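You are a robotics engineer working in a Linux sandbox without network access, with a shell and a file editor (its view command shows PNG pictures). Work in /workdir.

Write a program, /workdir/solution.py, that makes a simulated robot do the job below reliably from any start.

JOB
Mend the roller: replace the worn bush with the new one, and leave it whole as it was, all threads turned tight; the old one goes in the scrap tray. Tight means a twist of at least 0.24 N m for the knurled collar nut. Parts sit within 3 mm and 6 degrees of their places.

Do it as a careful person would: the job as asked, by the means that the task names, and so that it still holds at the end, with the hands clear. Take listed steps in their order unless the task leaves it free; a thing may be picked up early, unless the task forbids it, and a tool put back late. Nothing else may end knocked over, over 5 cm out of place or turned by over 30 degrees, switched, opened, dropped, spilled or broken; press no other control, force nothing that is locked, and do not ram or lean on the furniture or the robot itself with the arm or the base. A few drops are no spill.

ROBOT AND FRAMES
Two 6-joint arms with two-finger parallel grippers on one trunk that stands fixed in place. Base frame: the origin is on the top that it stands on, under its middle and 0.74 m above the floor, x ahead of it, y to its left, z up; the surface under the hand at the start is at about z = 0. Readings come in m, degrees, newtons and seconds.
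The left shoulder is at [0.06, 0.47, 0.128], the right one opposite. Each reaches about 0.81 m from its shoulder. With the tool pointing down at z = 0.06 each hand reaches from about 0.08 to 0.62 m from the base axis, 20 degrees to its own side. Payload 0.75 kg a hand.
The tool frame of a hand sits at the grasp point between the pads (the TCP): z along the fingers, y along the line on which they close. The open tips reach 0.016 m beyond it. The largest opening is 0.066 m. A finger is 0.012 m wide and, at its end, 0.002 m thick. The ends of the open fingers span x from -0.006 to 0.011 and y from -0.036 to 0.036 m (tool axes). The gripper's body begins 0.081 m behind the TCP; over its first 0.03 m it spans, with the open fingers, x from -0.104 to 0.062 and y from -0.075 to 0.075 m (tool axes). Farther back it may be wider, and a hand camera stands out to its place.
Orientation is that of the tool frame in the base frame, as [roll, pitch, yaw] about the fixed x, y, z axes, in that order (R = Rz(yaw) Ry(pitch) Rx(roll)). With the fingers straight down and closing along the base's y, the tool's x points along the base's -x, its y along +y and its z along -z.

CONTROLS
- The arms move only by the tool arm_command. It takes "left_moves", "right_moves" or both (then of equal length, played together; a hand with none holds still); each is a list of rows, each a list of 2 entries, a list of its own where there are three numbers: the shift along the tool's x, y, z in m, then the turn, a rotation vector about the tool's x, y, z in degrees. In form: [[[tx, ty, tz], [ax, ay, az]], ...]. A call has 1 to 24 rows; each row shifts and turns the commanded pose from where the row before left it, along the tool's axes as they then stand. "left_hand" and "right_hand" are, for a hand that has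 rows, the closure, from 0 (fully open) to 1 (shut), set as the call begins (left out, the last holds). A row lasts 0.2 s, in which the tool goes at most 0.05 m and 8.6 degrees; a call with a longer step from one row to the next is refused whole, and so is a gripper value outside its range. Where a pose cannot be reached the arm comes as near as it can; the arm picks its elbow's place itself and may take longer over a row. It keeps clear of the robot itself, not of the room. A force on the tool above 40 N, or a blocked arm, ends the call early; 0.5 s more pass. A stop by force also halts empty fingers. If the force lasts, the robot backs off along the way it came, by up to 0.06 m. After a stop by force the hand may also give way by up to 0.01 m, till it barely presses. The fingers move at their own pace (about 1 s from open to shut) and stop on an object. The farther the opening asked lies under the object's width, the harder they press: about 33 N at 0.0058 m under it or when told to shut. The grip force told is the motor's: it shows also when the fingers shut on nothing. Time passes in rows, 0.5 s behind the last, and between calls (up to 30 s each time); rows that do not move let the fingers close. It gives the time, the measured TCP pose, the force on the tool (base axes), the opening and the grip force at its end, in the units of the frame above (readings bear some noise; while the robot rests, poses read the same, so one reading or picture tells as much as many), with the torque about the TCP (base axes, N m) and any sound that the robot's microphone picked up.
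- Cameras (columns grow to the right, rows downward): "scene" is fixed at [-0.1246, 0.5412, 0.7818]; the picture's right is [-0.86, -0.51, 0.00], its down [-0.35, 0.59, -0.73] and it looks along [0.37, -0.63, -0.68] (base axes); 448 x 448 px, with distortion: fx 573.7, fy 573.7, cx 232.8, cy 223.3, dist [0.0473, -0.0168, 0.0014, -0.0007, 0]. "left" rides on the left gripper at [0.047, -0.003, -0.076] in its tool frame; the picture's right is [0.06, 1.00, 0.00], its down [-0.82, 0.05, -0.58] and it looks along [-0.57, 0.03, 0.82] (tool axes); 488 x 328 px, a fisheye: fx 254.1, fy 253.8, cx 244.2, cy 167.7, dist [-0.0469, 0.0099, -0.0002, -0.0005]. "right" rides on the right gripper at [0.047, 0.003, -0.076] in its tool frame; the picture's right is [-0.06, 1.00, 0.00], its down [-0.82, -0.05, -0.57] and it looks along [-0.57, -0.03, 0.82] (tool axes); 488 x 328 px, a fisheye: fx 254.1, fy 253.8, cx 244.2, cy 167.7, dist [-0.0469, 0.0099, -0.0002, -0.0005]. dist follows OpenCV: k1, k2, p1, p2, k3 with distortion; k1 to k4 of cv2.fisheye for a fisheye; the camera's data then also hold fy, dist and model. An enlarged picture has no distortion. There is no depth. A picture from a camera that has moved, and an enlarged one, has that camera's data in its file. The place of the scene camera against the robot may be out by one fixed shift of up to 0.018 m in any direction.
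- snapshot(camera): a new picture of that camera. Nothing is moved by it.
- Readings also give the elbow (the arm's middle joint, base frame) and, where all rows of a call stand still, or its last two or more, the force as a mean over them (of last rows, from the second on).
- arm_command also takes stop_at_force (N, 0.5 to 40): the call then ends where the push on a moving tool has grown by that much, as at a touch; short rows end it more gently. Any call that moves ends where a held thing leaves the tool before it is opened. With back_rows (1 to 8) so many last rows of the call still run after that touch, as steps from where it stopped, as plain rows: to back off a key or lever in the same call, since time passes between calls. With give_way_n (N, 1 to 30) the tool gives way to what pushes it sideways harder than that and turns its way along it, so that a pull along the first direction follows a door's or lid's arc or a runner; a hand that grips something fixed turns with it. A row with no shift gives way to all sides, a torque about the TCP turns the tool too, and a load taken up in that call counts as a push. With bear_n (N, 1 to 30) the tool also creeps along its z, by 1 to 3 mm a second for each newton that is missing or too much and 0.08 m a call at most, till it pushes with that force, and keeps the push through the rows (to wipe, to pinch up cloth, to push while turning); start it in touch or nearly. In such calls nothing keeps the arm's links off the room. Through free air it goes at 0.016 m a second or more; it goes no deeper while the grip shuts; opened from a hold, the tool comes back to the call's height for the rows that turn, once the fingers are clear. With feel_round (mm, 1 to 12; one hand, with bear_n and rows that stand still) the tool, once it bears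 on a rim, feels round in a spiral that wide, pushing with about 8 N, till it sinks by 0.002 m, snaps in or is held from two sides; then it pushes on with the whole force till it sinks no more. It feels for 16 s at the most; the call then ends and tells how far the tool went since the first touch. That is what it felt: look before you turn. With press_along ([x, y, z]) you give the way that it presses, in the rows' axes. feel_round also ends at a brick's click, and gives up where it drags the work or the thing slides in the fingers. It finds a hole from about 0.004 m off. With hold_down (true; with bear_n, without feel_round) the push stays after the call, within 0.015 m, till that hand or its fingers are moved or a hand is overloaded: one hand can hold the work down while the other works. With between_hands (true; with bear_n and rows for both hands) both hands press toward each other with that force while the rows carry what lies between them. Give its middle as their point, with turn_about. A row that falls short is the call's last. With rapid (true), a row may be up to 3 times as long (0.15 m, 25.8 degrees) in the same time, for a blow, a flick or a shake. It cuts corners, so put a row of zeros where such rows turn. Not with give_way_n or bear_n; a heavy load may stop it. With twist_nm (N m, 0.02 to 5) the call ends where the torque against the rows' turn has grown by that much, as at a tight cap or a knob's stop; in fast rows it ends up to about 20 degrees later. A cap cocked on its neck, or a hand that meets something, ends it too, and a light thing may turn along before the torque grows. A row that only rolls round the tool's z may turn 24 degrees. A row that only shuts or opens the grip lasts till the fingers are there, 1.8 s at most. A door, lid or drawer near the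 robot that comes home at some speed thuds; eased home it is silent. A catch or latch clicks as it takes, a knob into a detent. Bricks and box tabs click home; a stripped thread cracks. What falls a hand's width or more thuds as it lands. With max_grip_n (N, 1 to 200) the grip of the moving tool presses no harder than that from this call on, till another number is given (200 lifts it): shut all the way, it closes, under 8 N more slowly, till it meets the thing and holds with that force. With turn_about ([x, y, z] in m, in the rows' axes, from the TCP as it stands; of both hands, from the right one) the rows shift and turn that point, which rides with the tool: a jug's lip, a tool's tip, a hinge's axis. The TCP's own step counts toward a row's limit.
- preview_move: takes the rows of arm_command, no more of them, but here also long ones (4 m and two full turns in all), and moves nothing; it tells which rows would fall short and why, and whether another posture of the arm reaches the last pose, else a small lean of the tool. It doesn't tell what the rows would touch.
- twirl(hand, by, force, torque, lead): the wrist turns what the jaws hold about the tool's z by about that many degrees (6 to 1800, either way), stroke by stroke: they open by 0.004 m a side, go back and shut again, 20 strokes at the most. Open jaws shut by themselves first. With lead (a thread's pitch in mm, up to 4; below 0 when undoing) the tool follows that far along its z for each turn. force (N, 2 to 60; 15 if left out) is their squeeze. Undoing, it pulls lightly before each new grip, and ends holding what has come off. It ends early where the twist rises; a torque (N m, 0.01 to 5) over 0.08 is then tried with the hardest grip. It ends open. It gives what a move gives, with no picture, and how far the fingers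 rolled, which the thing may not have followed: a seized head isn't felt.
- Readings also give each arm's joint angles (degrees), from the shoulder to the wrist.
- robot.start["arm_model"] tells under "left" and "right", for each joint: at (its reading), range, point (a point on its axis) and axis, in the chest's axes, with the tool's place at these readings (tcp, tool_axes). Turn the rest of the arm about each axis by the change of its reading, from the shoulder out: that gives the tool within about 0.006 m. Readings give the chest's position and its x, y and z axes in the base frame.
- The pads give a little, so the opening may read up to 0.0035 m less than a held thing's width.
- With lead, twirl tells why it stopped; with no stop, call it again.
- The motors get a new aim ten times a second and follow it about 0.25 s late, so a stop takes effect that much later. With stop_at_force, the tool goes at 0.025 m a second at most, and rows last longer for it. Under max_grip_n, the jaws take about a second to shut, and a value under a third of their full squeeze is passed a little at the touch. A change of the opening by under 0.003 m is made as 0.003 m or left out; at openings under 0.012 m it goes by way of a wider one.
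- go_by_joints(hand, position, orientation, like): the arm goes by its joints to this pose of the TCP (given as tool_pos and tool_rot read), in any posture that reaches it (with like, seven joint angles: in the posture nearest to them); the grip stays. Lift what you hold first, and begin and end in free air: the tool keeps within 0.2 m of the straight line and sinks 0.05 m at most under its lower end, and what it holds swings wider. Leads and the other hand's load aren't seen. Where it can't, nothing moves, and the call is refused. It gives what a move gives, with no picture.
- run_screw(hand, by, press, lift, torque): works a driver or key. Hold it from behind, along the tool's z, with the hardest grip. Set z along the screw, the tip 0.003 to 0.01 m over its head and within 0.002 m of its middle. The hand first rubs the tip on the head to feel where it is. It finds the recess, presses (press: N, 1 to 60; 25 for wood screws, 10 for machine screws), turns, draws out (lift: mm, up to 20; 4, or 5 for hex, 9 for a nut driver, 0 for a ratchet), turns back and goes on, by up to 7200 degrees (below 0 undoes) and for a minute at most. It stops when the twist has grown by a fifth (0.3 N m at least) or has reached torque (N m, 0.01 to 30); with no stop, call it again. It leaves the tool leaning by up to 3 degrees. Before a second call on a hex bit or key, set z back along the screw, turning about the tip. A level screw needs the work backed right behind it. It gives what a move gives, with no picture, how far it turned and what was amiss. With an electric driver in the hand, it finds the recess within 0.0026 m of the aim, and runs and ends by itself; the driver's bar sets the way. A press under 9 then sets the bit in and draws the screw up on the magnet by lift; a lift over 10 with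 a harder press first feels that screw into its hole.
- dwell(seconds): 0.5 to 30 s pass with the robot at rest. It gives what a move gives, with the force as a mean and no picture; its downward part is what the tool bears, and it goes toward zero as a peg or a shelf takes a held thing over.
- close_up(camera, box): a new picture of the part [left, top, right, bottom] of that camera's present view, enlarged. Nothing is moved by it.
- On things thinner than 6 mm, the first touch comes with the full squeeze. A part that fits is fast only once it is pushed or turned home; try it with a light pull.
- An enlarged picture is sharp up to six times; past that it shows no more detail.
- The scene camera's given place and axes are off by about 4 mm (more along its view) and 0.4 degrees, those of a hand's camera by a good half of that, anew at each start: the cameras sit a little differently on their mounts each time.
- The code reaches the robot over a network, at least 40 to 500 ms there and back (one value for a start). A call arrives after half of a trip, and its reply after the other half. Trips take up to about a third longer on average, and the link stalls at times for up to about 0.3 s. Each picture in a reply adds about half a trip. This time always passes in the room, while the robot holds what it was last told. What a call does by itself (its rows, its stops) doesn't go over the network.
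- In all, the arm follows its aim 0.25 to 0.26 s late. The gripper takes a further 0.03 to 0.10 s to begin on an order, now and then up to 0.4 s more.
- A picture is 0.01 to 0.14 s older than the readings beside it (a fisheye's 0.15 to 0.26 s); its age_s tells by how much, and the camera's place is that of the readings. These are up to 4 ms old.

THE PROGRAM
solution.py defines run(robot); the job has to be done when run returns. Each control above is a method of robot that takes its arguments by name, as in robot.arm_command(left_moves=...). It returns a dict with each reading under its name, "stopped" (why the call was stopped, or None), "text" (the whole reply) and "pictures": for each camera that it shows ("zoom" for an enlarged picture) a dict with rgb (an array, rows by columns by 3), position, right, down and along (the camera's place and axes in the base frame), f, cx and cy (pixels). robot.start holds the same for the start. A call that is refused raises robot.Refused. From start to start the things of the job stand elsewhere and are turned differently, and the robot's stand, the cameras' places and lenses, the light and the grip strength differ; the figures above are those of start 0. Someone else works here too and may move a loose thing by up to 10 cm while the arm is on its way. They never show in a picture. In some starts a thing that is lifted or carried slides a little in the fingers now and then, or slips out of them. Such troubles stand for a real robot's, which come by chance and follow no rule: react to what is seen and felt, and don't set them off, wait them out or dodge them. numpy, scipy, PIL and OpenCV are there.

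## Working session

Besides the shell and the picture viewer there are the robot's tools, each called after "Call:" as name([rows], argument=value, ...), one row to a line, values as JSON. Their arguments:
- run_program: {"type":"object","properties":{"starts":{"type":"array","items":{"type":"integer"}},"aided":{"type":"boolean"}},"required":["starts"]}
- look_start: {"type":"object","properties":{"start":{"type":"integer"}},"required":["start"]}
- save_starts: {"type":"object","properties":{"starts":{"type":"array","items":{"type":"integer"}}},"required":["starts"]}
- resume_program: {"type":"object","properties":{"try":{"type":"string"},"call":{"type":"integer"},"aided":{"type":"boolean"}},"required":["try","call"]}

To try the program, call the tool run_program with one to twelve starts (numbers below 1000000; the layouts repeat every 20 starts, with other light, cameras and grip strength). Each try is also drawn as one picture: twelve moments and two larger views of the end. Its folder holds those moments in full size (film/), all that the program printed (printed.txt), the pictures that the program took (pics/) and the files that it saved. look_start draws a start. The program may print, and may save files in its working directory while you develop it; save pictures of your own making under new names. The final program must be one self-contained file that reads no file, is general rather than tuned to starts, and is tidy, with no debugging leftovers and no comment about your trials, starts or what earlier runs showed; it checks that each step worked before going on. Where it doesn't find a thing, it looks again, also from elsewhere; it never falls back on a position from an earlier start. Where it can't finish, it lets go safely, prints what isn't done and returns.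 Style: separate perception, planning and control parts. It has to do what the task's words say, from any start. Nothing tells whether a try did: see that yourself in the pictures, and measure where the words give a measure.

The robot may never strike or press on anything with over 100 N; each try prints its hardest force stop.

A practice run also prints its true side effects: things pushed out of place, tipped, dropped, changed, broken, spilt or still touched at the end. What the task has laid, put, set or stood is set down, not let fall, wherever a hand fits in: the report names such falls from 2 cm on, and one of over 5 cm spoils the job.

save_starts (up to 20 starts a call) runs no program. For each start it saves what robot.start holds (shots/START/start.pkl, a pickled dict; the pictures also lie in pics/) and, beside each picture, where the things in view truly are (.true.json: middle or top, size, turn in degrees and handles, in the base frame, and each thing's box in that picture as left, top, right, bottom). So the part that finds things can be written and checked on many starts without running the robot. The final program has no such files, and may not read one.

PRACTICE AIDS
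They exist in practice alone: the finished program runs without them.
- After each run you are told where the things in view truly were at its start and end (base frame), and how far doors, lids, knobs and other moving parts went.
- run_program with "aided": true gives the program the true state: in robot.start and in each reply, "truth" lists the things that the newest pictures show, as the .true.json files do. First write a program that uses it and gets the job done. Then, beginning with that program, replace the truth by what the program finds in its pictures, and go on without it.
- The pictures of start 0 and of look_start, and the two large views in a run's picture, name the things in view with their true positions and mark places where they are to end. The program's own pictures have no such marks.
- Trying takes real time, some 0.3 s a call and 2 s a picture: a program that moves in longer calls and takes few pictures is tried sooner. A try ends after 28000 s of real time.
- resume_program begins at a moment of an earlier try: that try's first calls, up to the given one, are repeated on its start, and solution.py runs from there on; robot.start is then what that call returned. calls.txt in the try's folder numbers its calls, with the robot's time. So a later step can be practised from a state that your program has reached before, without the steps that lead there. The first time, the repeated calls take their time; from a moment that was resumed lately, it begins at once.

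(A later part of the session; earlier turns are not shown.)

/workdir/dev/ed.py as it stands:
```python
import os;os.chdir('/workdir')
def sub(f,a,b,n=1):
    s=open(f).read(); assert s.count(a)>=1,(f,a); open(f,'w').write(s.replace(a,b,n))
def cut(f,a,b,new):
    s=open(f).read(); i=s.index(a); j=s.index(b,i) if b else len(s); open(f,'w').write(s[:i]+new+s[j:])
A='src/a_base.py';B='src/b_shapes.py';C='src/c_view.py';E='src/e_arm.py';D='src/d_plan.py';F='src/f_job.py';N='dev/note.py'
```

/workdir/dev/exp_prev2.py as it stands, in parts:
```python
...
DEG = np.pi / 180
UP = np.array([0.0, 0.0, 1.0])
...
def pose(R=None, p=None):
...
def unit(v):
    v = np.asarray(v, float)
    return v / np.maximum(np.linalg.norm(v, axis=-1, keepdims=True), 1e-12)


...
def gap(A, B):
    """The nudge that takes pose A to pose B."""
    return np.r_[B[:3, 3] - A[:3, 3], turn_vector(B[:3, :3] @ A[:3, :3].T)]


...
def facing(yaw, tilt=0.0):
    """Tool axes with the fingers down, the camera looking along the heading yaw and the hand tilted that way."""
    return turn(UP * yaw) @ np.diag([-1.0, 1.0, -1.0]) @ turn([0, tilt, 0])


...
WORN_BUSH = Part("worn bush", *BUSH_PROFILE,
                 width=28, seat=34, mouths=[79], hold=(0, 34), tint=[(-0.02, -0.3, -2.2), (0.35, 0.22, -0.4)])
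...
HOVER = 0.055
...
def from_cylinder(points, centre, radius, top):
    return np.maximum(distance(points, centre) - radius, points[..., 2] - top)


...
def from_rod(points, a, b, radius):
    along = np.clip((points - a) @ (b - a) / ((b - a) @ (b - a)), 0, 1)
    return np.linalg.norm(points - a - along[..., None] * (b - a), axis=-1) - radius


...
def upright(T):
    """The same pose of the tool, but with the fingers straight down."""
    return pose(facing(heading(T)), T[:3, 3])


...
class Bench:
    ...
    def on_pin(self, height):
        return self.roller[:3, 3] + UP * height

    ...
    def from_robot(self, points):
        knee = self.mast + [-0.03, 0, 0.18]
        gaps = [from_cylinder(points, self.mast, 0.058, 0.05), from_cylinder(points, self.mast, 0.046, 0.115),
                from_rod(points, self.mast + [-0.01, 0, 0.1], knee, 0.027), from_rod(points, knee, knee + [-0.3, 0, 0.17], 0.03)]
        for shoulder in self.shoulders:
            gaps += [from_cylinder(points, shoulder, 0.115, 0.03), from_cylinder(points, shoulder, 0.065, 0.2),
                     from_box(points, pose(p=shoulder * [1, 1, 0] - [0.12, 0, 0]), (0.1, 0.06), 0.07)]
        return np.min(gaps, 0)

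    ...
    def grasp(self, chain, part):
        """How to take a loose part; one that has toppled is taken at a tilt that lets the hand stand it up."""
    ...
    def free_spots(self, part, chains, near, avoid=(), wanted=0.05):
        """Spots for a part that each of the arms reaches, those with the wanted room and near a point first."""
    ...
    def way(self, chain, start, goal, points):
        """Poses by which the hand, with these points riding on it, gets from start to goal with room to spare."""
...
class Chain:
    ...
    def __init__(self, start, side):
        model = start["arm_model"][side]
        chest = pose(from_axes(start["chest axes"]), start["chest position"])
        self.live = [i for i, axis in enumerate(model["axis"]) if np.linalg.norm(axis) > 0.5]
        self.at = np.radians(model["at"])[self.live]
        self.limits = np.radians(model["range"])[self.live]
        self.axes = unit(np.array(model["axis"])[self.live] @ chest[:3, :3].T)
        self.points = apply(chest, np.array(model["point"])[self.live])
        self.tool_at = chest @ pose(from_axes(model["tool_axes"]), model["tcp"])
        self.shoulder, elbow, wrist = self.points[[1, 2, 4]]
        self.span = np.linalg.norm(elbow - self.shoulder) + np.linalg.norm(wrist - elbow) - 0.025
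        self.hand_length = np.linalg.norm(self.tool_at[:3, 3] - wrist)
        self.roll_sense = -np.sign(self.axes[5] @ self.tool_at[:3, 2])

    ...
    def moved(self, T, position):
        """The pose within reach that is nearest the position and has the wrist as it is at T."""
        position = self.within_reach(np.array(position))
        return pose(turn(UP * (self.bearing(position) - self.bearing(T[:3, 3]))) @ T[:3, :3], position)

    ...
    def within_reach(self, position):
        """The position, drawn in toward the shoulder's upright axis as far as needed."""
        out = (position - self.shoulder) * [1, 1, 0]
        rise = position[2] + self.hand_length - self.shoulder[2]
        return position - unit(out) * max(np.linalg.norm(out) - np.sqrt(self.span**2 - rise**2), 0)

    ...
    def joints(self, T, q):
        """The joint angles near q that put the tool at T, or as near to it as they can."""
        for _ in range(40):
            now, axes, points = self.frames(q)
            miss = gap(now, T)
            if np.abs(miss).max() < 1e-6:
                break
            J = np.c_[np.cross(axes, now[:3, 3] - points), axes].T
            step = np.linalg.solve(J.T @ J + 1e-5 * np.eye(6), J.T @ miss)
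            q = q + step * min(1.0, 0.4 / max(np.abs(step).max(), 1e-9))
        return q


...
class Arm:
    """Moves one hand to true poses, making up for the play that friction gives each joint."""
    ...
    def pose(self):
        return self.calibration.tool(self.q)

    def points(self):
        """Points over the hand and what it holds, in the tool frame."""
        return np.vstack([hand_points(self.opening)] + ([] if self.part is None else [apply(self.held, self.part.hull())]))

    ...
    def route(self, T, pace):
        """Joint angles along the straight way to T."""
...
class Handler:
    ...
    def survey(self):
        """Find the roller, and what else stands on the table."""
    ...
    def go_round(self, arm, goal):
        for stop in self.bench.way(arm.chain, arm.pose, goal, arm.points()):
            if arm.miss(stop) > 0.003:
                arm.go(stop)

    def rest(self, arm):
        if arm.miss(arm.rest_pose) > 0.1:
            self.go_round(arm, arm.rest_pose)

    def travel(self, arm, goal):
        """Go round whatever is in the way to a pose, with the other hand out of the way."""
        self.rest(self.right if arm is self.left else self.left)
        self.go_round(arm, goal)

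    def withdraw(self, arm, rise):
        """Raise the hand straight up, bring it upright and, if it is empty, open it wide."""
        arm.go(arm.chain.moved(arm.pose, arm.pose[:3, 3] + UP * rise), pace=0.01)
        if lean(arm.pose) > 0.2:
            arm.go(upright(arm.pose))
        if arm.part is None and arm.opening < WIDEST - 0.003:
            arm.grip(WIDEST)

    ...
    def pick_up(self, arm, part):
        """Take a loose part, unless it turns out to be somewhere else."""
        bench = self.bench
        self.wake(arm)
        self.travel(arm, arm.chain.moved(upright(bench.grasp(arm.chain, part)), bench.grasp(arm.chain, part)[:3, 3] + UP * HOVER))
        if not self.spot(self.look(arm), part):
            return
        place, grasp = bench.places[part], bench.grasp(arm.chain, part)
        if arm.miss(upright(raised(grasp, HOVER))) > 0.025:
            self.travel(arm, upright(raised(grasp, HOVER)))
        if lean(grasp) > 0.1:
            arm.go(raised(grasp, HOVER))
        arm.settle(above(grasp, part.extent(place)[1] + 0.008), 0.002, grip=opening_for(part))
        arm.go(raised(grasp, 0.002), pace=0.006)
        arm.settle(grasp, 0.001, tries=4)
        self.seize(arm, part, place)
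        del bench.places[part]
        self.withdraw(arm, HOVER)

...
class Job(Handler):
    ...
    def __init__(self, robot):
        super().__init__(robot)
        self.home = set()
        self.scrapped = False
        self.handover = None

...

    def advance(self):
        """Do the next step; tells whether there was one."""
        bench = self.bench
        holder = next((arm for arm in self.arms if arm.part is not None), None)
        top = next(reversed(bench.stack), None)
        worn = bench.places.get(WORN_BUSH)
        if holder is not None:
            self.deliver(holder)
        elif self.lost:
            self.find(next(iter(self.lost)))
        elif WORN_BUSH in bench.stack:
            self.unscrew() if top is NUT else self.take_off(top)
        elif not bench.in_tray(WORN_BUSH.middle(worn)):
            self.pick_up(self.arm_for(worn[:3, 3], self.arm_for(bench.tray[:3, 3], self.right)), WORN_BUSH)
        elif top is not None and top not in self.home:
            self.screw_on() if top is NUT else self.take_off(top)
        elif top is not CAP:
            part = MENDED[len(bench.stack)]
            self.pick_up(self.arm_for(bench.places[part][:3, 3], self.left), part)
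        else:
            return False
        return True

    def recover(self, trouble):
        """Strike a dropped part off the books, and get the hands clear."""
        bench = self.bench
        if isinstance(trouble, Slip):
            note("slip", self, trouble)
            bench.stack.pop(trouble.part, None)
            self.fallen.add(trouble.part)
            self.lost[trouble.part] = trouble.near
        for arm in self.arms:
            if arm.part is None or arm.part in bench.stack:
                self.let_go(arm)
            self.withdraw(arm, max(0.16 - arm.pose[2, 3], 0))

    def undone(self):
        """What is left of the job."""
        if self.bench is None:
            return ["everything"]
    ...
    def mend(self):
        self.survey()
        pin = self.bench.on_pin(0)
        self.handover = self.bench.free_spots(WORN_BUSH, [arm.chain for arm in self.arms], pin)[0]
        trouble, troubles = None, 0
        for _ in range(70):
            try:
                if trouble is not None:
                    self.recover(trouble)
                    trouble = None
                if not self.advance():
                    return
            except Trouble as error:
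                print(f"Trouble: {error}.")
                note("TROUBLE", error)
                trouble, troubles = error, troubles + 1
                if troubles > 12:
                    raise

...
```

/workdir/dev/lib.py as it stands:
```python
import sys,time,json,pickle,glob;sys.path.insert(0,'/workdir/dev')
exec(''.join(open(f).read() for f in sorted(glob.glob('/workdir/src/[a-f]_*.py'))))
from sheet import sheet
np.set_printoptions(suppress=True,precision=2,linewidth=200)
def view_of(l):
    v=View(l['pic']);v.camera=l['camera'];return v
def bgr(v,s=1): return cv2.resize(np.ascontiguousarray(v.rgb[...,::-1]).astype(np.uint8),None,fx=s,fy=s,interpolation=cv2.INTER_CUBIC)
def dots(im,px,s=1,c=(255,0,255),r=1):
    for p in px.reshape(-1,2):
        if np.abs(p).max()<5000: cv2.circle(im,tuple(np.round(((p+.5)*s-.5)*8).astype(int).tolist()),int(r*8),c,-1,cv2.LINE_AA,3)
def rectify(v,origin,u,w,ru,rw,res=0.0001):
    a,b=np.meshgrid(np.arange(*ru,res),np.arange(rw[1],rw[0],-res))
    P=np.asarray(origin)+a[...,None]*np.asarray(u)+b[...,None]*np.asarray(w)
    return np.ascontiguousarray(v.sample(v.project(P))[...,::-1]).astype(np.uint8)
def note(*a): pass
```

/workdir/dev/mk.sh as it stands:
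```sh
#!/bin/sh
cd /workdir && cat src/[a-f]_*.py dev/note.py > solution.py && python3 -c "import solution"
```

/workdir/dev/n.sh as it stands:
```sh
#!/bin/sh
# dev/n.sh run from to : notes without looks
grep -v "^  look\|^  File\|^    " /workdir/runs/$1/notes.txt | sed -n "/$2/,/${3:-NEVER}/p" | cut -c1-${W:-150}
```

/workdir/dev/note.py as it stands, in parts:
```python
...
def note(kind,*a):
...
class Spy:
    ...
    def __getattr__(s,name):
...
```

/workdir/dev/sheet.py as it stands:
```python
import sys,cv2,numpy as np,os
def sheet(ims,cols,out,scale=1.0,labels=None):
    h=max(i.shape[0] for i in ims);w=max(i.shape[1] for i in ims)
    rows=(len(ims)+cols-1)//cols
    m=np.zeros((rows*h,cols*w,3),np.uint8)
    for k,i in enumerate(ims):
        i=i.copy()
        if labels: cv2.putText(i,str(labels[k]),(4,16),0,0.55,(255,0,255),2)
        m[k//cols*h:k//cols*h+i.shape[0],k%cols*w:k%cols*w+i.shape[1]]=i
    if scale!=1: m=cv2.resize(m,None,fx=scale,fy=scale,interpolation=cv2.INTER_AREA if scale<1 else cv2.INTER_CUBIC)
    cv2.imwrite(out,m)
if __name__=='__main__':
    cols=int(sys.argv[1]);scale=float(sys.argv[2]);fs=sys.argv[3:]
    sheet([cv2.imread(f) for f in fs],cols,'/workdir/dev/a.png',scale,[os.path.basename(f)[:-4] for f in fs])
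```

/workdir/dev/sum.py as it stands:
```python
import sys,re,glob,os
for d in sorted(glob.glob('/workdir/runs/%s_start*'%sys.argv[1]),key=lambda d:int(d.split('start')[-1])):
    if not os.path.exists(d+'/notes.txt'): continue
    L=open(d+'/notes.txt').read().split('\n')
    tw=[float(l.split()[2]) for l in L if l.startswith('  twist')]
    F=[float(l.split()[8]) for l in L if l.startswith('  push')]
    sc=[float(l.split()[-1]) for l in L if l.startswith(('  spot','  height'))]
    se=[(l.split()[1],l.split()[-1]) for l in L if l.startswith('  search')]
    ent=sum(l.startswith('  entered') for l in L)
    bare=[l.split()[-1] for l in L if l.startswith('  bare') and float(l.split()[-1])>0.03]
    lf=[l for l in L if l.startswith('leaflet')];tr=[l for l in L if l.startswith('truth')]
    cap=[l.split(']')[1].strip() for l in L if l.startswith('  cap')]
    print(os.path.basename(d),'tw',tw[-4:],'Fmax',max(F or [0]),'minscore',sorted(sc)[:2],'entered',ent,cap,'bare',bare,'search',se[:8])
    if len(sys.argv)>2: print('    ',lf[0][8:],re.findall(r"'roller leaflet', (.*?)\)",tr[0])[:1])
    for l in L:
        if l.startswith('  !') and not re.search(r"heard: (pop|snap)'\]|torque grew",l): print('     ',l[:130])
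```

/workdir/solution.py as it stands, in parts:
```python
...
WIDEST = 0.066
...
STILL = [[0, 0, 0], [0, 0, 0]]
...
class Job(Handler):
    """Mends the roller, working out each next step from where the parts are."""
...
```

```bash
cd /workdir/dev && cat > t11.py <<'E'
import sys;sys.path.insert(0,"/workdir/dev")
from lib import *
import pickle
np.set_printoptions(suppress=True,precision=3,linewidth=200)
for n in (11,5,9):
    st=pickle.load(open(f'/workdir/shots/{n}/start.pkl','rb'))
    class R: start=st
    arm=Arm(R,'right')
    print(n,arm.q/DEG,st['right_joint angles'],gap(arm.pose,arm.read), st['arm_model']['right']['at'])
    T=pose(facing(0), arm.chain.within_reach(np.array([*arm.pose[:2, 3], max(0.31, arm.pose[2, 3])])))
    print(T[:3,3])
    for q in arm.route(T,.03): print('  ',q/DEG)
E
python3 t11.py
```

```text
11 [ 62.643  44.578  11.239   0.092 125.011  62.626] [62.7, 44.5, 0.0, 11.5, 0.0, 124.9, 62.6] [ 0.  0.  0. -0.  0.  0.] [62.65, 44.46, 0.0, 11.52, 0.04, 124.87, 62.58]
[ 0.261 -0.081  0.31 ]
   [ 62.643  44.578  11.239   0.092 125.011  62.626]
   [ 62.647  52.275  -8.828   0.094 137.112  62.645]
   [ 62.65   53.741 -16.446   0.087 142.996  62.65 ]
   [ 62.655  54.004 -21.761   0.077 147.78   62.651]
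5 [ 62.164  35.439  28.446   0.072 116.941  62.018] [62.2, 35.4, 0.0, 28.6, 0.0, 116.9, 62.1] [ 0.  0.  0. -0.  0. -0.] [62.22, 35.36, 0.0, 28.59, 0.05, 116.87, 62.1]
[ 0.264 -0.083  0.31 ]
   [ 62.164  35.439  28.446   0.072 116.941  62.018]
   [ 62.167  29.862  35.589   0.062 115.106  62.048]
   [ 62.171  25.336  40.52    0.052 114.433  62.081]
   [ 62.174  21.377  44.225   0.043 114.418  62.115]
9 [ 62.046  33.213  32.547   0.016 115.154  61.882] [62.0, 33.2, 0.0, 32.5, 0.1, 115.2, 61.9] [-0. -0. -0.  0. -0. -0.] [62.03, 33.21, 0.0, 32.49, 0.06, 115.18, 61.91]
[ 0.265 -0.083  0.31 ]
   [ 62.046  33.213  32.547   0.016 115.154  61.882]
   [ 62.042  28.716  37.63    0.024 114.271  61.915]
   [ 62.038  24.846  41.378   0.033 114.096  61.949]
   [ 62.034  21.386  44.233   0.041 114.402  61.983]
```

```bash
cd /workdir && python3 - <<'E'
exec(open('/workdir/dev/ed.py').read())
cut(D,"        knee = self.mast + [-0.03, 0, 0.18]","        for shoulder in self.shoulders:","""        gaps = [from_cylinder(points, self.mast, 0.058, 0.05), from_cylinder(points, self.mast, 0.046, 0.115),
                from_rod(points, self.mast + [-0.01, 0, 0.11], self.mast + [-0.22, 0, 0.7], 0.03)]
""")
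sub(E,"""        self.hand_length =""","""        upper, fore = unit([elbow - self.shoulder, wrist - elbow])
        self.straight_elbow = self.at[2] - np.arctan2(np.cross(upper, fore) @ self.axes[2], upper @ fore)
        self.hand_length =""")
sub(E,"""            q = q + step * min(1.0, 0.4 / max(np.abs(step).max(), 1e-9))
""","""            q = q + step * min(1.0, 0.4 / max(np.abs(step).max(), 1e-9))
            q[2] = max(q[2], self.straight_elbow + 2 * DEG)
""")
E
cat dev/lib.py | head -20; dev/mk.sh; cd dev; sed -i "s/    print(T\[:3,3\])/    print(T[:3,3],arm.chain.straight_elbow\/DEG,Chain(st,'left').straight_elbow\/DEG)/" t11.py; python3 t11.py
```

```text
import sys,time,json,pickle,glob;sys.path.insert(0,'/workdir/dev')
exec(''.join(open(f).read() for f in sorted(glob.glob('/workdir/src/[a-f]_*.py'))))
from sheet import sheet
np.set_printoptions(suppress=True,precision=2,linewidth=200)
def view_of(l):
    v=View(l['pic']);v.camera=l['camera'];return v
def bgr(v,s=1): return cv2.resize(np.ascontiguousarray(v.rgb[...,::-1]).astype(np.uint8),None,fx=s,fy=s,interpolation=cv2.INTER_CUBIC)
def dots(im,px,s=1,c=(255,0,255),r=1):
    for p in px.reshape(-1,2):
        if np.abs(p).max()<5000: cv2.circle(im,tuple(np.round(((p+.5)*s-.5)*8).astype(int).tolist()),int(r*8),c,-1,cv2.LINE_AA,3)
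def rectify(v,origin,u,w,ru,rw,res=0.0001):
    a,b=np.meshgrid(np.arange(*ru,res),np.arange(rw[1],rw[0],-res))
    P=np.asarray(origin)+a[...,None]*np.asarray(u)+b[...,None]*np.asarray(w)
    return np.ascontiguousarray(v.sample(v.project(P))[...,::-1]).astype(np.uint8)
def note(*a): pass
11 [ 62.643  44.03   13.239   0.091 124.456  62.625] [62.7, 44.5, 0.0, 11.5, 0.0, 124.9, 62.6] [ 0.     0.001  0.004  0.014 -0.007  0.   ] [62.65, 44.46, 0.0, 11.52, 0.04, 124.87, 62.58]
[ 0.261 -0.081  0.31 ] 11.23874506099405 11.228102837696849
   [ 62.643  44.03   13.239   0.091 124.456  62.625]
   [ 62.647  32.606  31.498   0.072 117.054  62.611]
   [ 62.65   26.419  39.041   0.059 115.13   62.608]
   [ 62.655  21.33   44.238   0.046 114.454  62.608]
5 [ 62.164  35.439  28.446   0.072 116.941  62.018] [62.2, 35.4, 0.0, 28.6, 0.0, 116.9, 62.1] [ 0.  0.  0. -0.  0. -0.] [62.22, 35.36, 0.0, 28.59, 0.05, 116.87, 62.1]
[ 0.264 -0.083  0.31 ] 11.228524619001051 11.221910775319358
   [ 62.164  35.439  28.446   0.072 116.941  62.018]
   [ 62.167  29.862  35.589   0.062 115.106  62.048]
   [ 62.171  25.336  40.52    0.052 114.433  62.081]
   [ 62.174  21.377  44.225   0.043 114.418  62.115]
9 [ 62.046  33.213  32.547   0.016 115.154  61.882] [62.0, 33.2, 0.0, 32.5, 0.1, 115.2, 61.9] [-0. -0. -0.  0. -0. -0.] [62.03, 33.21, 0.0, 32.49, 0.06, 115.18, 61.91]
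[ 0.265 -0.083  0.31 ] 11.224910679606184 11.22621571399563
   [ 62.046  33.213  32.547   0.016 115.154  61.882]
   [ 62.042  28.716  37.63    0.024 114.271  61.915]
   [ 62.038  24.846  41.378   0.033 114.096  61.949]
   [ 62.034  21.386  44.233   0.041 114.402  61.983]
```

```bash
cd /workdir && python3 - <<'E'
exec(open('/workdir/dev/ed.py').read())
sub(E,"""            q[2] = max(q[2], self.straight_elbow + 2 * DEG)
""","")
sub(E,'''as near to it as they can."""
''','''as near to it as they can."""
        q = np.r_[q[:2], max(q[2], self.straight_elbow + 5 * DEG), q[3:]]
''')
sub(F,"""        self.scrapped = False
""","")
sub(F,"""        self.travel(arm, arm.chain.moved(upright(bench.grasp(arm.chain, part)), bench.grasp(arm.chain, part)[:3, 3] + UP * HOVER))
""","""        grasp = bench.grasp(arm.chain, part)
        self.travel(arm, arm.chain.moved(upright(grasp), grasp[:3, 3] + UP * HOVER))
""")
sub(F,"""    def advance(self):
        \"\"\"Do the next step; tells whether there was one.\"\"\"
        bench = self.bench
""","""    def advance(self):
        \"\"\"Do the next step; tells whether there was one.\"\"\"
        if self.handover is None:
            self.survey()
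            self.handover = self.bench.free_spots(WORN_BUSH, [arm.chain for arm in self.arms], self.bench.on_pin(0))[0]
        bench = self.bench
""")
sub(F,"""        self.survey()
        pin = self.bench.on_pin(0)
        self.handover = self.bench.free_spots(WORN_BUSH, [arm.chain for arm in self.arms], pin)[0]
        trouble, troubles""","""        trouble, troubles""")
sub(F,"""            self.withdraw(arm, max(0.16 - arm.pose[2, 3], 0))

    def undone""","""            self.withdraw(arm, max(0.16 - arm.pose[2, 3], 0))
            if arm.part is None and not isinstance(trouble, Slip):
                self.rest(arm)

    def undone""")
sub(F,"""        for stop in self.bench.way(arm.chain, arm.pose, goal, arm.points()):""","""        for stop in self.bench.way(arm.chain, arm.pose, goal, arm.points()) if self.bench else [goal]:""")
E
dev/mk.sh; cd dev; python3 t11.py | head -7; sed -i 's/if len(sys.argv)>2:/if len(sys.argv)>2 and lf:/' sum.py; python3 sum.py 021 l
```

```text
11 [ 62.643  44.578  11.239   0.092 125.011  62.626] [62.7, 44.5, 0.0, 11.5, 0.0, 124.9, 62.6] [ 0.  0.  0. -0.  0.  0.] [62.65, 44.46, 0.0, 11.52, 0.04, 124.87, 62.58]
[ 0.261 -0.081  0.31 ] 11.23874506099405 11.228102837696849
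   [ 62.643  44.578  11.239   0.092 125.011  62.626]
   [ 62.647  32.403  31.306   0.072 116.85   62.611]
   [ 62.65   26.327  38.923   0.059 115.04   62.608]
   [ 62.655  21.33   44.238   0.046 114.454  62.608]
5 [ 62.164  35.439  28.446   0.072 116.941  62.018] [62.2, 35.4, 0.0, 28.6, 0.0, 116.9, 62.1] [ 0.  0.  0. -0.  0. -0.] [62.22, 35.36, 0.0, 28.59, 0.05, 116.87, 62.1]
021_start0 tw [0.34, 0.37, 0.39, 0.49] Fmax 16.1 minscore [0.06, 0.58] entered 9 ['snap'] bare [] search [('worn', '0.78')]
     (array([430.,  35.,   0.]), 0) 1.14 ['[0.515, 0.05], -90.0']
        ! 155 arm_command ['stopped in row 8 (left hand): the held thing left the tool; the commanded pose is now the measured one']
021_start11 tw [] Fmax 0 minscore [] entered 0 [] bare [] search []
021_start12 tw [0.29, 0.29, 0.38, 0.49] Fmax 13.8 minscore [0.15, 0.62] entered 7 ['snap'] bare [] search [('worn', '0.79')]
     (array([425., 230.,   0.]), 0) 1.22 ['[0.522, 0.224], -90.0']
021_start13 tw [0.33, 0.39, 0.44, 0.53] Fmax 15.6 minscore [0.05, 0.06] entered 7 ['snap'] bare [] search [('worn', '0.58'), ('grease', '0.73'), ('grease', '0.9')]
     (array([400.,   5.,   0.]), 0) 1.21 ['[0.498, 0.017], -90.0']
        ! 242 arm_command ['stopped in row 6 (right hand): the held thing left the tool; the commanded pose is now the measured one']
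021_start14 tw [0.23, 0.39, 0.35, 0.49] Fmax 19.6 minscore [0.05, 0.58] entered 7 ['snap'] bare [] search [('worn', '0.86')]
     (array([275.,  -5.,   0.]), -3) 1.06 ['[0.366, 0.005], -94.0']
021_start15 tw [0.34, 0.38, 0.43, 0.45] Fmax 14.9 minscore [0.04, 0.6] entered 7 ['snap'] bare [] search [('worn', '0.25'), ('worn', '0.28'), ('worn', '0.79')]
     (array([460., 140.,   0.]), -9) 1.1 ['[0.544, 0.098], -98.0']
021_start16 tw [] Fmax 17.5 minscore [0.08, 0.6] entered 1 [] bare [] search [('new', '0.81')]
     (array([235., 125.,   0.]), 6) 1.02 ['[0.319, 0.134], -84.0']
021_start17 tw [0.32, 0.37, 0.44, 0.48] Fmax 15.5 minscore [0.17, 0.6] entered 7 ['snap'] bare [] search [('new', '0.72')]
     (array([465., 175.,   0.]), -3) 1.09 ['[0.558, 0.173], -92.0']
        ! 276 arm_command ['stopped in row 10 (left hand): the held thing left the tool; the commanded pose is now the measured one']
021_start18 tw [0.38, 0.41, 0.42, 0.52] Fmax 15.5 minscore [0.58, 0.6] entered 8 ['snap'] bare [] search []
     (array([440., 130.,   0.]), 12) 1.06 ['[0.523, 0.15], -77.0']
021_start19 tw [0.24, 0.3, 0.41, 0.45] Fmax 13.4 minscore [0.61, 0.62] entered 7 ['snap'] bare [] search []
     (array([340.,  95.,   0.]), -9) 1.08 ['[0.429, 0.09], -98.0']
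```

Call:
run_program(starts=[11,16,1], aided=true)

```text
start 11: the program ran to its end; ended at 1029 s after 515 calls; force stops 0; side effects: none; picture: runs/024_start11/film.png
truly, at the start (base frame, m): new bush middle [0.194, -0.011, 0.022], turned -125.0 degrees; steel sleeve middle [0.29, 0.15, 0.058], turned -90.0 degrees; thrust collar middle [0.29, 0.15, 0.084], turned -90.0 degrees; knurled collar nut middle [0.29, 0.15, 0.097], turned -90.0 degrees; grease nipple cap middle [0.29, 0.15, 0.113], turned -90.0 degrees; scrap tray top [0.31, -0.2, 0.004], turned -93.0 degrees; scrap tray middle [0.31, -0.2, 0.018], turned -93.0 degrees; roller leaflet middle [0.56, 0.204, 0.133], turned -90.0 degrees
truly, at the end (base frame, m): steel sleeve middle [0.291, 0.15, 0.058], turned -83.0 degrees; thrust collar middle [0.291, 0.149, 0.084], turned -84.0 degrees; knurled collar nut middle [0.29, 0.15, 0.097], turned 101.0 degrees; grease nipple cap middle [0.29, 0.15, 0.113], turned -89.0 degrees; worn bush middle [0.307, -0.2, 0.026], turned -85.0 degrees; scrap tray top [0.31, -0.2, 0.004], turned -93.0 degrees; scrap tray middle [0.31, -0.2, 0.018], turned -93.0 degrees; roller leaflet middle [0.56, 0.204, 0.133], turned -90.0 degrees
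Trouble: the collar nut slipped from the left hand.
SLIP collar nut near [131.2 119.6  61.1] truth [([0.139, 0.115, 0.008], 0)]
The roller is mended and the worn bush is in the scrap tray.
cpu 46 pics 91

start 16: the program ran to its end; ended at 984 s after 531 calls; force stops 0; side effects: none; picture: runs/024_start16/film.png
truly, at the start (base frame, m): new bush middle [0.068, -0.096, 0.022], turned -116.0 degrees; steel sleeve middle [0.09, 0.1, 0.058], turned -90.0 degrees; thrust collar middle [0.09, 0.1, 0.084], turned -90.0 degrees; knurled collar nut middle [0.09, 0.1, 0.097], turned -90.0 degrees; grease nipple cap middle [0.09, 0.1, 0.113], turned -90.0 degrees; scrap tray top [0.11, -0.25, 0.004], turned -93.0 degrees; roller leaflet middle [0.319, 0.134, 0.133], turned -84.0 degrees; scrap tray middle [0.11, -0.25, 0.018], turned -93.0 degrees
truly, at the end (base frame, m): steel sleeve middle [0.09, 0.099, 0.058], turned -86.0 degrees; thrust collar middle [0.09, 0.099, 0.084], turned -93.0 degrees; knurled collar nut middle [0.09, 0.1, 0.097], turned 104.0 degrees; grease nipple cap middle [0.09, 0.1, 0.113], turned -90.0 degrees; worn bush middle [0.106, -0.247, 0.026], turned -94.0 degrees; scrap tray top [0.11, -0.25, 0.004], turned -93.0 degrees; roller leaflet middle [0.319, 0.134, 0.133], turned -84.0 degrees; scrap tray middle [0.11, -0.25, 0.018], turned -93.0 degrees
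The roller is mended and the worn bush is in the scrap tray.
cpu 47 pics 91

start 1: the program ran to its end; ended at 1036 s after 487 calls; force stops 0; side effects: none; picture: runs/024_start1/film.png
truly, at the start (base frame, m): new bush middle [0.175, -0.054, 0.022], turned 128.0 degrees; steel sleeve middle [0.09, 0.15, 0.058], turned -90.0 degrees; thrust collar middle [0.09, 0.15, 0.084], turned -90.0 degrees; knurled collar nut middle [0.09, 0.15, 0.097], turned -90.0 degrees; grease nipple cap middle [0.09, 0.15, 0.113], turned -90.0 degrees; scrap tray top [0.11, -0.2, 0.004], turned -93.0 degrees; roller leaflet middle [0.366, 0.134, 0.133], turned -92.0 degrees
truly, at the end (base frame, m): steel sleeve middle [0.09, 0.15, 0.058], turned -89.0 degrees; thrust collar middle [0.09, 0.15, 0.084], turned -90.0 degrees; knurled collar nut middle [0.09, 0.15, 0.097], turned 118.0 degrees; grease nipple cap middle [0.09, 0.15, 0.113], turned -90.0 degrees; worn bush middle [0.11, -0.196, 0.026], turned -87.0 degrees; scrap tray top [0.11, -0.2, 0.004], turned -93.0 degrees; roller leaflet middle [0.366, 0.134, 0.133], turned -92.0 degrees; scrap tray middle [0.11, -0.2, 0.018], turned -93.0 degrees
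The roller is mended and the worn bush is in the scrap tray.
cpu 43 pics 85
```

```bash
cd /workdir && cat > dev/chaos.py <<'E'

import zlib
_Spy=Spy
class Spy(_Spy):
    def __init__(s,robot):
        super().__init__(robot)
        s.rng=np.random.default_rng(zlib.crc32(np.asarray(robot.start['pictures']['scene']['rgb']).tobytes())+CHAOS_SEED)
        names=[p for p in CHAOS_PARTS]
        s.plan={str(n):int(s.rng.integers(0,CHAOS_SPAN[str(n)])) for n in s.rng.choice(names,CHAOS_N,replace=False)}
        print('chaos',s.plan)
    def arm_command(s,**kw):
        call=_Spy.__getattr__(s,'arm_command')
        for arm in JOB[0].arms if JOB else []:
            key=arm.side+'_moves'
            if key in kw and arm.part is not None and arm.part.name in s.plan and arm.part not in JOB[0].bench.stack:
                rows=kw[key];far=np.linalg.norm([r[0][:2] for r in rows],axis=1).sum()
                if far>0.04:
                    s.plan[arm.part.name]-=1
                    if s.plan[arm.part.name]<0:
                        del s.plan[arm.part.name]
                        k=int(s.rng.integers(2,max(len(rows)-3,3)))
                        call(**{**kw,key:rows[:k]})
                        call(**{key:rows[k:k+2] or [STILL],arm.side+'_hand':max(0,1-(arm.part.width+.008)/WIDEST)})
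                        r=call(**{key:[STILL]*5,arm.side+'_hand':1.0})
                        r['stopped']='the held thing left the tool (chaos)'
                        return r
        return call(**kw)
JOB=[]
_init=Job.__init__
def _i(self,robot): _init(self,robot);JOB.append(self)
Job.__init__=_i
CHAOS_SPAN={'grease nipple cap':5,'collar nut':5,'thrust collar':5,'steel sleeve':5,'worn bush':4,'new bush':2}
E
cat > dev/mkc.sh <<'E'
#!/bin/sh
# dev/mkc.sh seed n "names"
cd /workdir && cat src/[a-f]_*.py dev/note.py dev/chaos.py > solution.py
echo "CHAOS_SEED=$1;CHAOS_N=$2;CHAOS_PARTS=[n for n in CHAOS_SPAN if any(k in n for k in '$3'.split())]" >> solution.py; python3 -c "import solution"
E
chmod +x dev/mkc.sh; dev/mkc.sh 0 3 "cap nut collar sleeve bush"
```

```text
(no output)
```

Call:
run_program(starts=[3,5,6,0,2,4], aided=true)

```text
start 3: the program ran to its end; ended at 773 s after 372 calls; force stops 0; side effects: none; picture: runs/025_start3/film.png
truly, at the start (base frame, m): new bush middle [0.321, -0.043, 0.022], turned 41.0 degrees; steel sleeve middle [0.24, 0.1, 0.058], turned -90.0 degrees; thrust collar middle [0.24, 0.1, 0.084], turned -90.0 degrees; knurled collar nut middle [0.24, 0.1, 0.097], turned -90.0 degrees; grease nipple cap middle [0.24, 0.1, 0.113], turned -90.0 degrees; scrap tray top [0.222, -0.172, 0.004], turned 178.0 degrees; scrap tray middle [0.222, -0.172, 0.018], turned 178.0 degrees; roller leaflet middle [0.508, 0.067, 0.133], turned -91.0 degrees
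truly, at the end (base frame, m): new bush middle [0.321, -0.043, 0.022], turned 41.0 degrees; knurled collar nut middle [0.159, 0.138, 0.042], turned 145.0 degrees; grease nipple cap middle [0.085, 0.163, 0.008], turned -90.0 degrees; worn bush middle [0.204, -0.284, 0.022], turned -45.0 degrees; scrap tray top [0.222, -0.172, 0.004], turned 178.0 degrees; scrap tray middle [0.222, -0.172, 0.018], turned 178.0 degrees
chaos {'collar nut': 0, 'grease nipple cap': 2, 'new bush': 1}
Trouble: the collar nut slipped from the left hand.
SLIP collar nut near [180.6 124.9 169.1] truth [([0.159, 0.138, 0.042], 0)]
Not done: scrapping the worn bush, fitting the new bush, fitting the steel sleeve, fitting the thrust collar, fitting the collar nut, fitting the grease nipple cap.
cpu 86 pics 108

start 5: the program ran to its end; ended at 812 s after 337 calls; force stops 0; side effects: br worn was dropped, not set down; picture: runs/025_start5/film.png
truly, at the start (base frame, m): new bush middle [0.141, 0.07, 0.022], turned 142.0 degrees; steel sleeve middle [0.29, 0.15, 0.058], turned -90.0 degrees; thrust collar middle [0.29, 0.15, 0.084], turned -90.0 degrees; knurled collar nut middle [0.29, 0.15, 0.097], turned -90.0 degrees; grease nipple cap middle [0.29, 0.15, 0.113], turned -90.0 degrees; scrap tray top [0.31, -0.2, 0.004], turned -93.0 degrees; scrap tray middle [0.31, -0.2, 0.018], turned -93.0 degrees; roller leaflet middle [0.526, 0.053, 0.133], turned -90.0 degrees
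truly, at the end (base frame, m): new bush middle [0.141, 0.07, 0.022], turned 142.0 degrees; steel sleeve middle [0.246, 0.379, 0.02], turned -150.0 degrees; thrust collar middle [0.055, 0.212, 0.005], turned -86.0 degrees; knurled collar nut middle [0.14, 0.25, 0.008], turned 105.0 degrees; grease nipple cap middle [0.133, 0.166, 0.008], turned -90.0 degrees; worn bush middle [0.316, 0.06, 0.022], turned 136.0 degrees; scrap tray top [0.31, -0.2, 0.004], turned -93.0 degrees; scrap tray middle [0.31, -0.2, 0.018], turned -93.0 degrees
chaos {'worn bush': 0, 'grease nipple cap': 1, 'thrust collar': 2}
Trouble: the grease nipple cap slipped from the left hand.
SLIP grease nipple cap near [141.2 165.9 102.9] truth [([0.133, 0.166, 0.008], 0)]
Trouble: the worn bush slipped from the left hand.
SLIP worn bush near [297.7 120.7 198.6] truth [([0.302, 0.068, 0.022], 116)]
Trouble: the fingers missed the worn bush.
Trouble: the fingers missed the worn bush.
Trouble: the hand has no room to take the worn bush.
Trouble: the hand has no room to take the worn bush.
Trouble: the hand has no room to take the worn bush.
Trouble: the hand has no room to take the worn bush.
Trouble: the hand has no room to take the worn bush.
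Trouble: the hand has no room to take the worn bush.
Trouble: the hand has no room to take the worn bush.
Trouble: the hand has no room to take the worn bush.
Trouble: the hand has no room to take the worn bush.
Stopped: the hand has no room to take the worn bush.
Not done: scrapping the worn bush, fitting the new bush, fitting the steel sleeve, fitting the thrust collar, fitting the collar nut, fitting the grease nipple cap.
cpu 114 pics 56

start 6: the program ran to its end; ended at 1055 s after 560 calls; force stops 0; side effects: none; picture: runs/025_start6/film.png
truly, at the start (base frame, m): new bush middle [0.253, -0.179, 0.022], turned -76.0 degrees; steel sleeve middle [0.29, 0.05, 0.058], turned -90.0 degrees; thrust collar middle [0.29, 0.05, 0.084], turned -90.0 degrees; knurled collar nut middle [0.29, 0.05, 0.097], turned -90.0 degrees; grease nipple cap middle [0.29, 0.05, 0.113], turned -90.0 degrees; scrap tray top [0.31, -0.3, 0.004], turned -93.0 degrees; scrap tray middle [0.31, -0.3, 0.018], turned -93.0 degrees; roller leaflet middle [0.513, 0.032, 0.133], turned -101.0 degrees
truly, at the end (base frame, m): steel sleeve middle [0.29, 0.049, 0.058], turned -84.0 degrees; thrust collar middle [0.29, 0.049, 0.084], turned -90.0 degrees; knurled collar nut middle [0.29, 0.05, 0.097], turned 123.0 degrees; grease nipple cap middle [0.29, 0.05, 0.113], turned -90.0 degrees; worn bush middle [0.307, -0.301, 0.026], turned -92.0 degrees; scrap tray top [0.31, -0.3, 0.004], turned -93.0 degrees; scrap tray middle [0.31, -0.3, 0.018], turned -93.0 degrees
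chaos {'grease nipple cap': 3, 'steel sleeve': 4, 'thrust collar': 1}
Trouble: the thrust collar slipped from the left hand.
SLIP thrust collar near [ 51.2 185.8  99.7] truth [([0.045, 0.191, 0.005], 0)]
The roller is mended and the worn bush is in the scrap tray.
cpu 49 pics 95

start 0: the program ran to its end; ended at 975 s after 547 calls; force stops 0; side effects: none; picture: runs/025_start0/film.png
truly, at the start (base frame, m): new bush middle [0.161, 0.047, 0.022], turned -64.0 degrees; steel sleeve middle [0.29, 0.15, 0.058], turned -90.0 degrees; thrust collar middle [0.29, 0.15, 0.084], turned -90.0 degrees; knurled collar nut middle [0.29, 0.15, 0.097], turned -90.0 degrees; grease nipple cap middle [0.29, 0.15, 0.113], turned -90.0 degrees; scrap tray top [0.31, -0.2, 0.004], turned -93.0 degrees; scrap tray middle [0.31, -0.2, 0.018], turned -93.0 degrees; roller leaflet middle [0.515, 0.05, 0.133], turned -90.0 degrees
truly, at the end (base frame, m): steel sleeve middle [0.29, 0.149, 0.058], turned -86.0 degrees; thrust collar middle [0.291, 0.15, 0.084], turned -89.0 degrees; knurled collar nut middle [0.29, 0.15, 0.097], turned 143.0 degrees; grease nipple cap middle [0.29, 0.15, 0.113], turned -90.0 degrees; worn bush middle [0.311, -0.198, 0.026], turned -83.0 degrees; scrap tray top [0.31, -0.2, 0.004], turned -93.0 degrees; scrap tray middle [0.31, -0.2, 0.018], turned -93.0 degrees
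chaos {'new bush': 1, 'thrust collar': 2, 'collar nut': 2}
Trouble: the thrust collar slipped from the left hand.
SLIP thrust collar near [182.9 210.6 168.2] truth [([0.213, 0.187, 0.039], 0)]
Trouble: the collar nut slipped from the left hand.
SLIP collar nut near [217.5 133.3 168.8] truth [([0.232, 0.137, 0.042], 0)]
The roller is mended and the worn bush is in the scrap tray.
cpu 53 pics 91

start 2: the program ran to its end; ended at 1069 s after 575 calls; force stops 0; side effects: none; picture: runs/025_start2/film.png
truly, at the start (base frame, m): new bush middle [0.143, 0.058, 0.022], turned -60.0 degrees; steel sleeve middle [0.09, 0.15, 0.058], turned -90.0 degrees; thrust collar middle [0.09, 0.15, 0.084], turned -90.0 degrees; knurled collar nut middle [0.09, 0.15, 0.097], turned -90.0 degrees; grease nipple cap middle [0.09, 0.15, 0.113], turned -90.0 degrees; scrap tray top [0.11, -0.2, 0.004], turned -93.0 degrees; roller leaflet middle [0.351, 0.188, 0.133], turned -90.0 degrees
truly, at the end (base frame, m): steel sleeve middle [0.09, 0.149, 0.058], turned -82.0 degrees; thrust collar middle [0.09, 0.15, 0.084], turned -90.0 degrees; knurled collar nut middle [0.09, 0.15, 0.097], turned 119.0 degrees; grease nipple cap middle [0.09, 0.15, 0.113], turned -90.0 degrees; worn bush middle [0.109, -0.208, 0.026], turned -87.0 degrees; scrap tray top [0.11, -0.2, 0.004], turned -93.0 degrees; roller leaflet middle [0.351, 0.188, 0.133], turned -90.0 degrees; scrap tray middle [0.11, -0.2, 0.018], turned -93.0 degrees
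chaos {'steel sleeve': 1, 'new bush': 0, 'collar nut': 4}
Trouble: the steel sleeve slipped from the left hand.
SLIP steel sleeve near [-141.5  265.3  108.1] truth [([-0.15, 0.231, 0.02], 0)]
Trouble: the new bush slipped from the left hand.
SLIP new bush near [133.5 103.2 171.6] truth [([0.127, 0.082, 0.034], 0)]
Trouble: the steel sleeve finds nothing to stand on.
The roller is mended and the worn bush is in the scrap tray.
cpu 59 pics 92

start 4: the program ran to its end; ended at 912 s after 410 calls; force stops 10, the hardest at 51 N; side effects: br cap on the floor; picture: runs/025_start4/film.png
truly, at the start (base frame, m): new bush middle [0.207, 0.016, 0.022], turned -170.0 degrees; steel sleeve middle [0.19, 0.15, 0.058], turned -90.0 degrees; thrust collar middle [0.19, 0.15, 0.084], turned -90.0 degrees; knurled collar nut middle [0.19, 0.15, 0.097], turned -90.0 degrees; grease nipple cap middle [0.19, 0.15, 0.113], turned -90.0 degrees; scrap tray top [0.21, -0.2, 0.004], turned -93.0 degrees; roller leaflet middle [0.423, 0.083, 0.133], turned -100.0 degrees; scrap tray middle [0.21, -0.2, 0.018], turned -93.0 degrees
truly, at the end (base frame, m): new bush middle [0.19, 0.15, 0.056], turned -169.0 degrees; steel sleeve middle [0.065, 0.192, 0.024], turned -165.0 degrees; thrust collar middle [0.041, 0.261, 0.005], turned -89.0 degrees; knurled collar nut middle [0.032, 0.156, 0.008], turned 138.0 degrees; worn bush middle [0.21, -0.194, 0.026], turned -91.0 degrees; scrap tray top [0.21, -0.2, 0.004], turned -93.0 degrees; scrap tray middle [0.21, -0.2, 0.018], turned -93.0 degrees

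SLIP collar nut near [ 39.7 164.8 104.7] truth [([0.041, 0.169, 0.008], 0)]
Trouble: the steel sleeve slipped from the left hand.
SLIP steel sleeve near [ 88.2 203.8 169.7] truth [([0.065, 0.192, 0.024], 90)]
Trouble: the left arm was stopped: stopped in row 9 (left hand): the force on the tool passed its limit at 47 N (the readings are from after the stop); the commanded pose is now the measured one.
Trouble: the left arm was stopped: stopped in row 9 (left hand): the force on the tool passed its limit at 51 N (the readings are from after the stop); the commanded pose is now the measured one.
Trouble: the left arm was stopped: stopped in row 9 (left hand): the force on the tool passed its limit at 47 N (the readings are from after the stop); the commanded pose is now the measured one.
Trouble: the left arm was stopped: stopped in row 9 (left hand): the force on the tool passed its limit at 40 N (the readings are from after the stop); the commanded pose is now the measured one.
Trouble: the left arm was stopped: stopped in row 9 (left hand): the force on the tool passed its limit at 40 N (the readings are from after the stop); the commanded pose is now the measured one.
Trouble: the left arm was stopped: stopped in row 9 (left hand): the force on the tool passed its limit at 40 N (the readings are from after the stop); the commanded pose is now the measured one.
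Trouble: the left arm was stopped: stopped in row 9 (left hand): the force on the tool passed its limit at 50 N (the readings are from after the stop); the commanded pose is now the measured one.
Trouble: the left arm was stopped: stopped in row 9 (left hand): the force on the tool passed its limit at 40 N (the readings are from after the stop); the commanded pose is now the measured one.
Trouble: the left arm was stopped: stopped in row 9 (left hand): the force on the tool passed its limit at 51 N (the readings are from after the stop); the commanded pose is now the measured one.
Trouble: the left arm was stopped: stopped in row 9 (left hand): the force on the tool passed its limit at 40 N (the readings are from after the stop); the commanded pose is now the measured one.
Stopped: the left arm was stopped: stopped in row 9 (left hand): the force on the tool passed its limit at 40 N (the readings are from after the stop); the commanded pose is now the measured one.
Not done: fitting the steel sleeve, fitting the thrust collar, fitting the collar nut, fitting the grease nipple cap.
cpu 146 pics 72
```

```bash
cd /workdir && dev/n.sh 025_start3 SLIP | grep -v "^  push\|^  held" | head -70
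```

```text
SLIP collar nut near [180.6 124.9 169.1] truth [([0.159, 0.138, 0.042], 0)]
find collar nut call 138
  height collar nut [237.1  96.3  98.4] 0.28
  search collar nut [164.7 134.3  33.9] 0.83
take_off thrust collar call 142
set_down left left [145.9 156.8   0. ]  call 155
  bare [ 90. 250.   0.] seen 1.00 other 0.00
  touch -0.1
  spot thrust collar [ 89.9 250.9  -0.5] 0.89
take_off steel sleeve call 168
set_down left left [145.9 156.8   0. ]  call 180
  bare [ 10. 190.   0.] seen 0.89 other 0.00
  touch -0.1
  spot steel sleeve [  9.2 187.4   0. ] 0.81
take_off worn bush call 194
set_down left right [240. -30.   0.] call 208
  bare [240. -30.   0.] seen 0.99 other 0.00
  touch -0.6
  spot worn bush [240.6 -31.3  -0.3] 0.8
pick_up right worn bush call 222
  spot worn bush [240.4 -32.2   0.2] 0.8
scrap right call 243
tray (array([ 209.8, -175.4,    0. ]), -2) 0.85
scrap right call 245
tray (array([ 227.3, -175.9,    0. ]), -2) 0.78
scrap right call 247
tray (array([ 209.8, -175.2,    0. ]), -2) 0.85
scrap right call 249
tray (array([ 227.3, -176.2,    0. ]), -2) 0.77
scrap right call 251
tray (array([ 209.8, -175.3,    0. ]), -2) 0.84
scrap right call 253
tray (array([ 227.3, -176.1,    0. ]), -2) 0.78
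scrap right call 255
tray (array([ 209.8, -175.4,    0. ]), -2) 0.83
scrap right call 257
tray (array([ 227.3, -175.9,    0. ]), -2) 0.77
scrap right call 259
tray (array([ 209.7, -175.3,    0. ]), -2) 0.85
scrap right call 261
tray (array([ 227.1, -176. ,    0. ]), -2) 0.77
scrap right call 263
tray (array([ 204.8, -175.5,    0. ]), -2) 0.83
scrap right call 265
tray (array([ 227.1, -176.1,    0. ]), -2) 0.77
scrap right call 267
tray (array([ 209.8, -175.4,    0. ]), -2) 0.84
scrap right call 269
tray (array([ 227. , -176.3,    0. ]), -2) 0.76
scrap right call 271
tray (array([ 209.8, -175.5,    0. ]), -2) 0.86
scrap right call 273
tray (array([ 227.2, -176. ,    0. ]), -2) 0.78
scrap right call 275
tray (array([ 209.8, -175.3,    0. ]), -2) 0.85
scrap right call 277
tray (array([ 227.3, -176. ,    0. ]), -2) 0.78
scrap right call 279
tray (array([ 209.8, -175.2,    0. ]), -2) 0.84
scrap right call 281
tray (array([ 227.4, -176. ,    0. ]), -2) 0.78
scrap right call 283
tray (array([ 209.8, -175.3,    0. ]), -2) 0.85
scrap right call 285
tray (array([ 227.3, -176. ,    0. ]), -2) 0.78
scrap right call 287
tray (array([ 209.8, -175.3,    0. ]), -2) 0.84
scrap right call 289
tray (array([ 226.8, -176.3,    0. ]), -2) 0.78
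scrap right call 291
```

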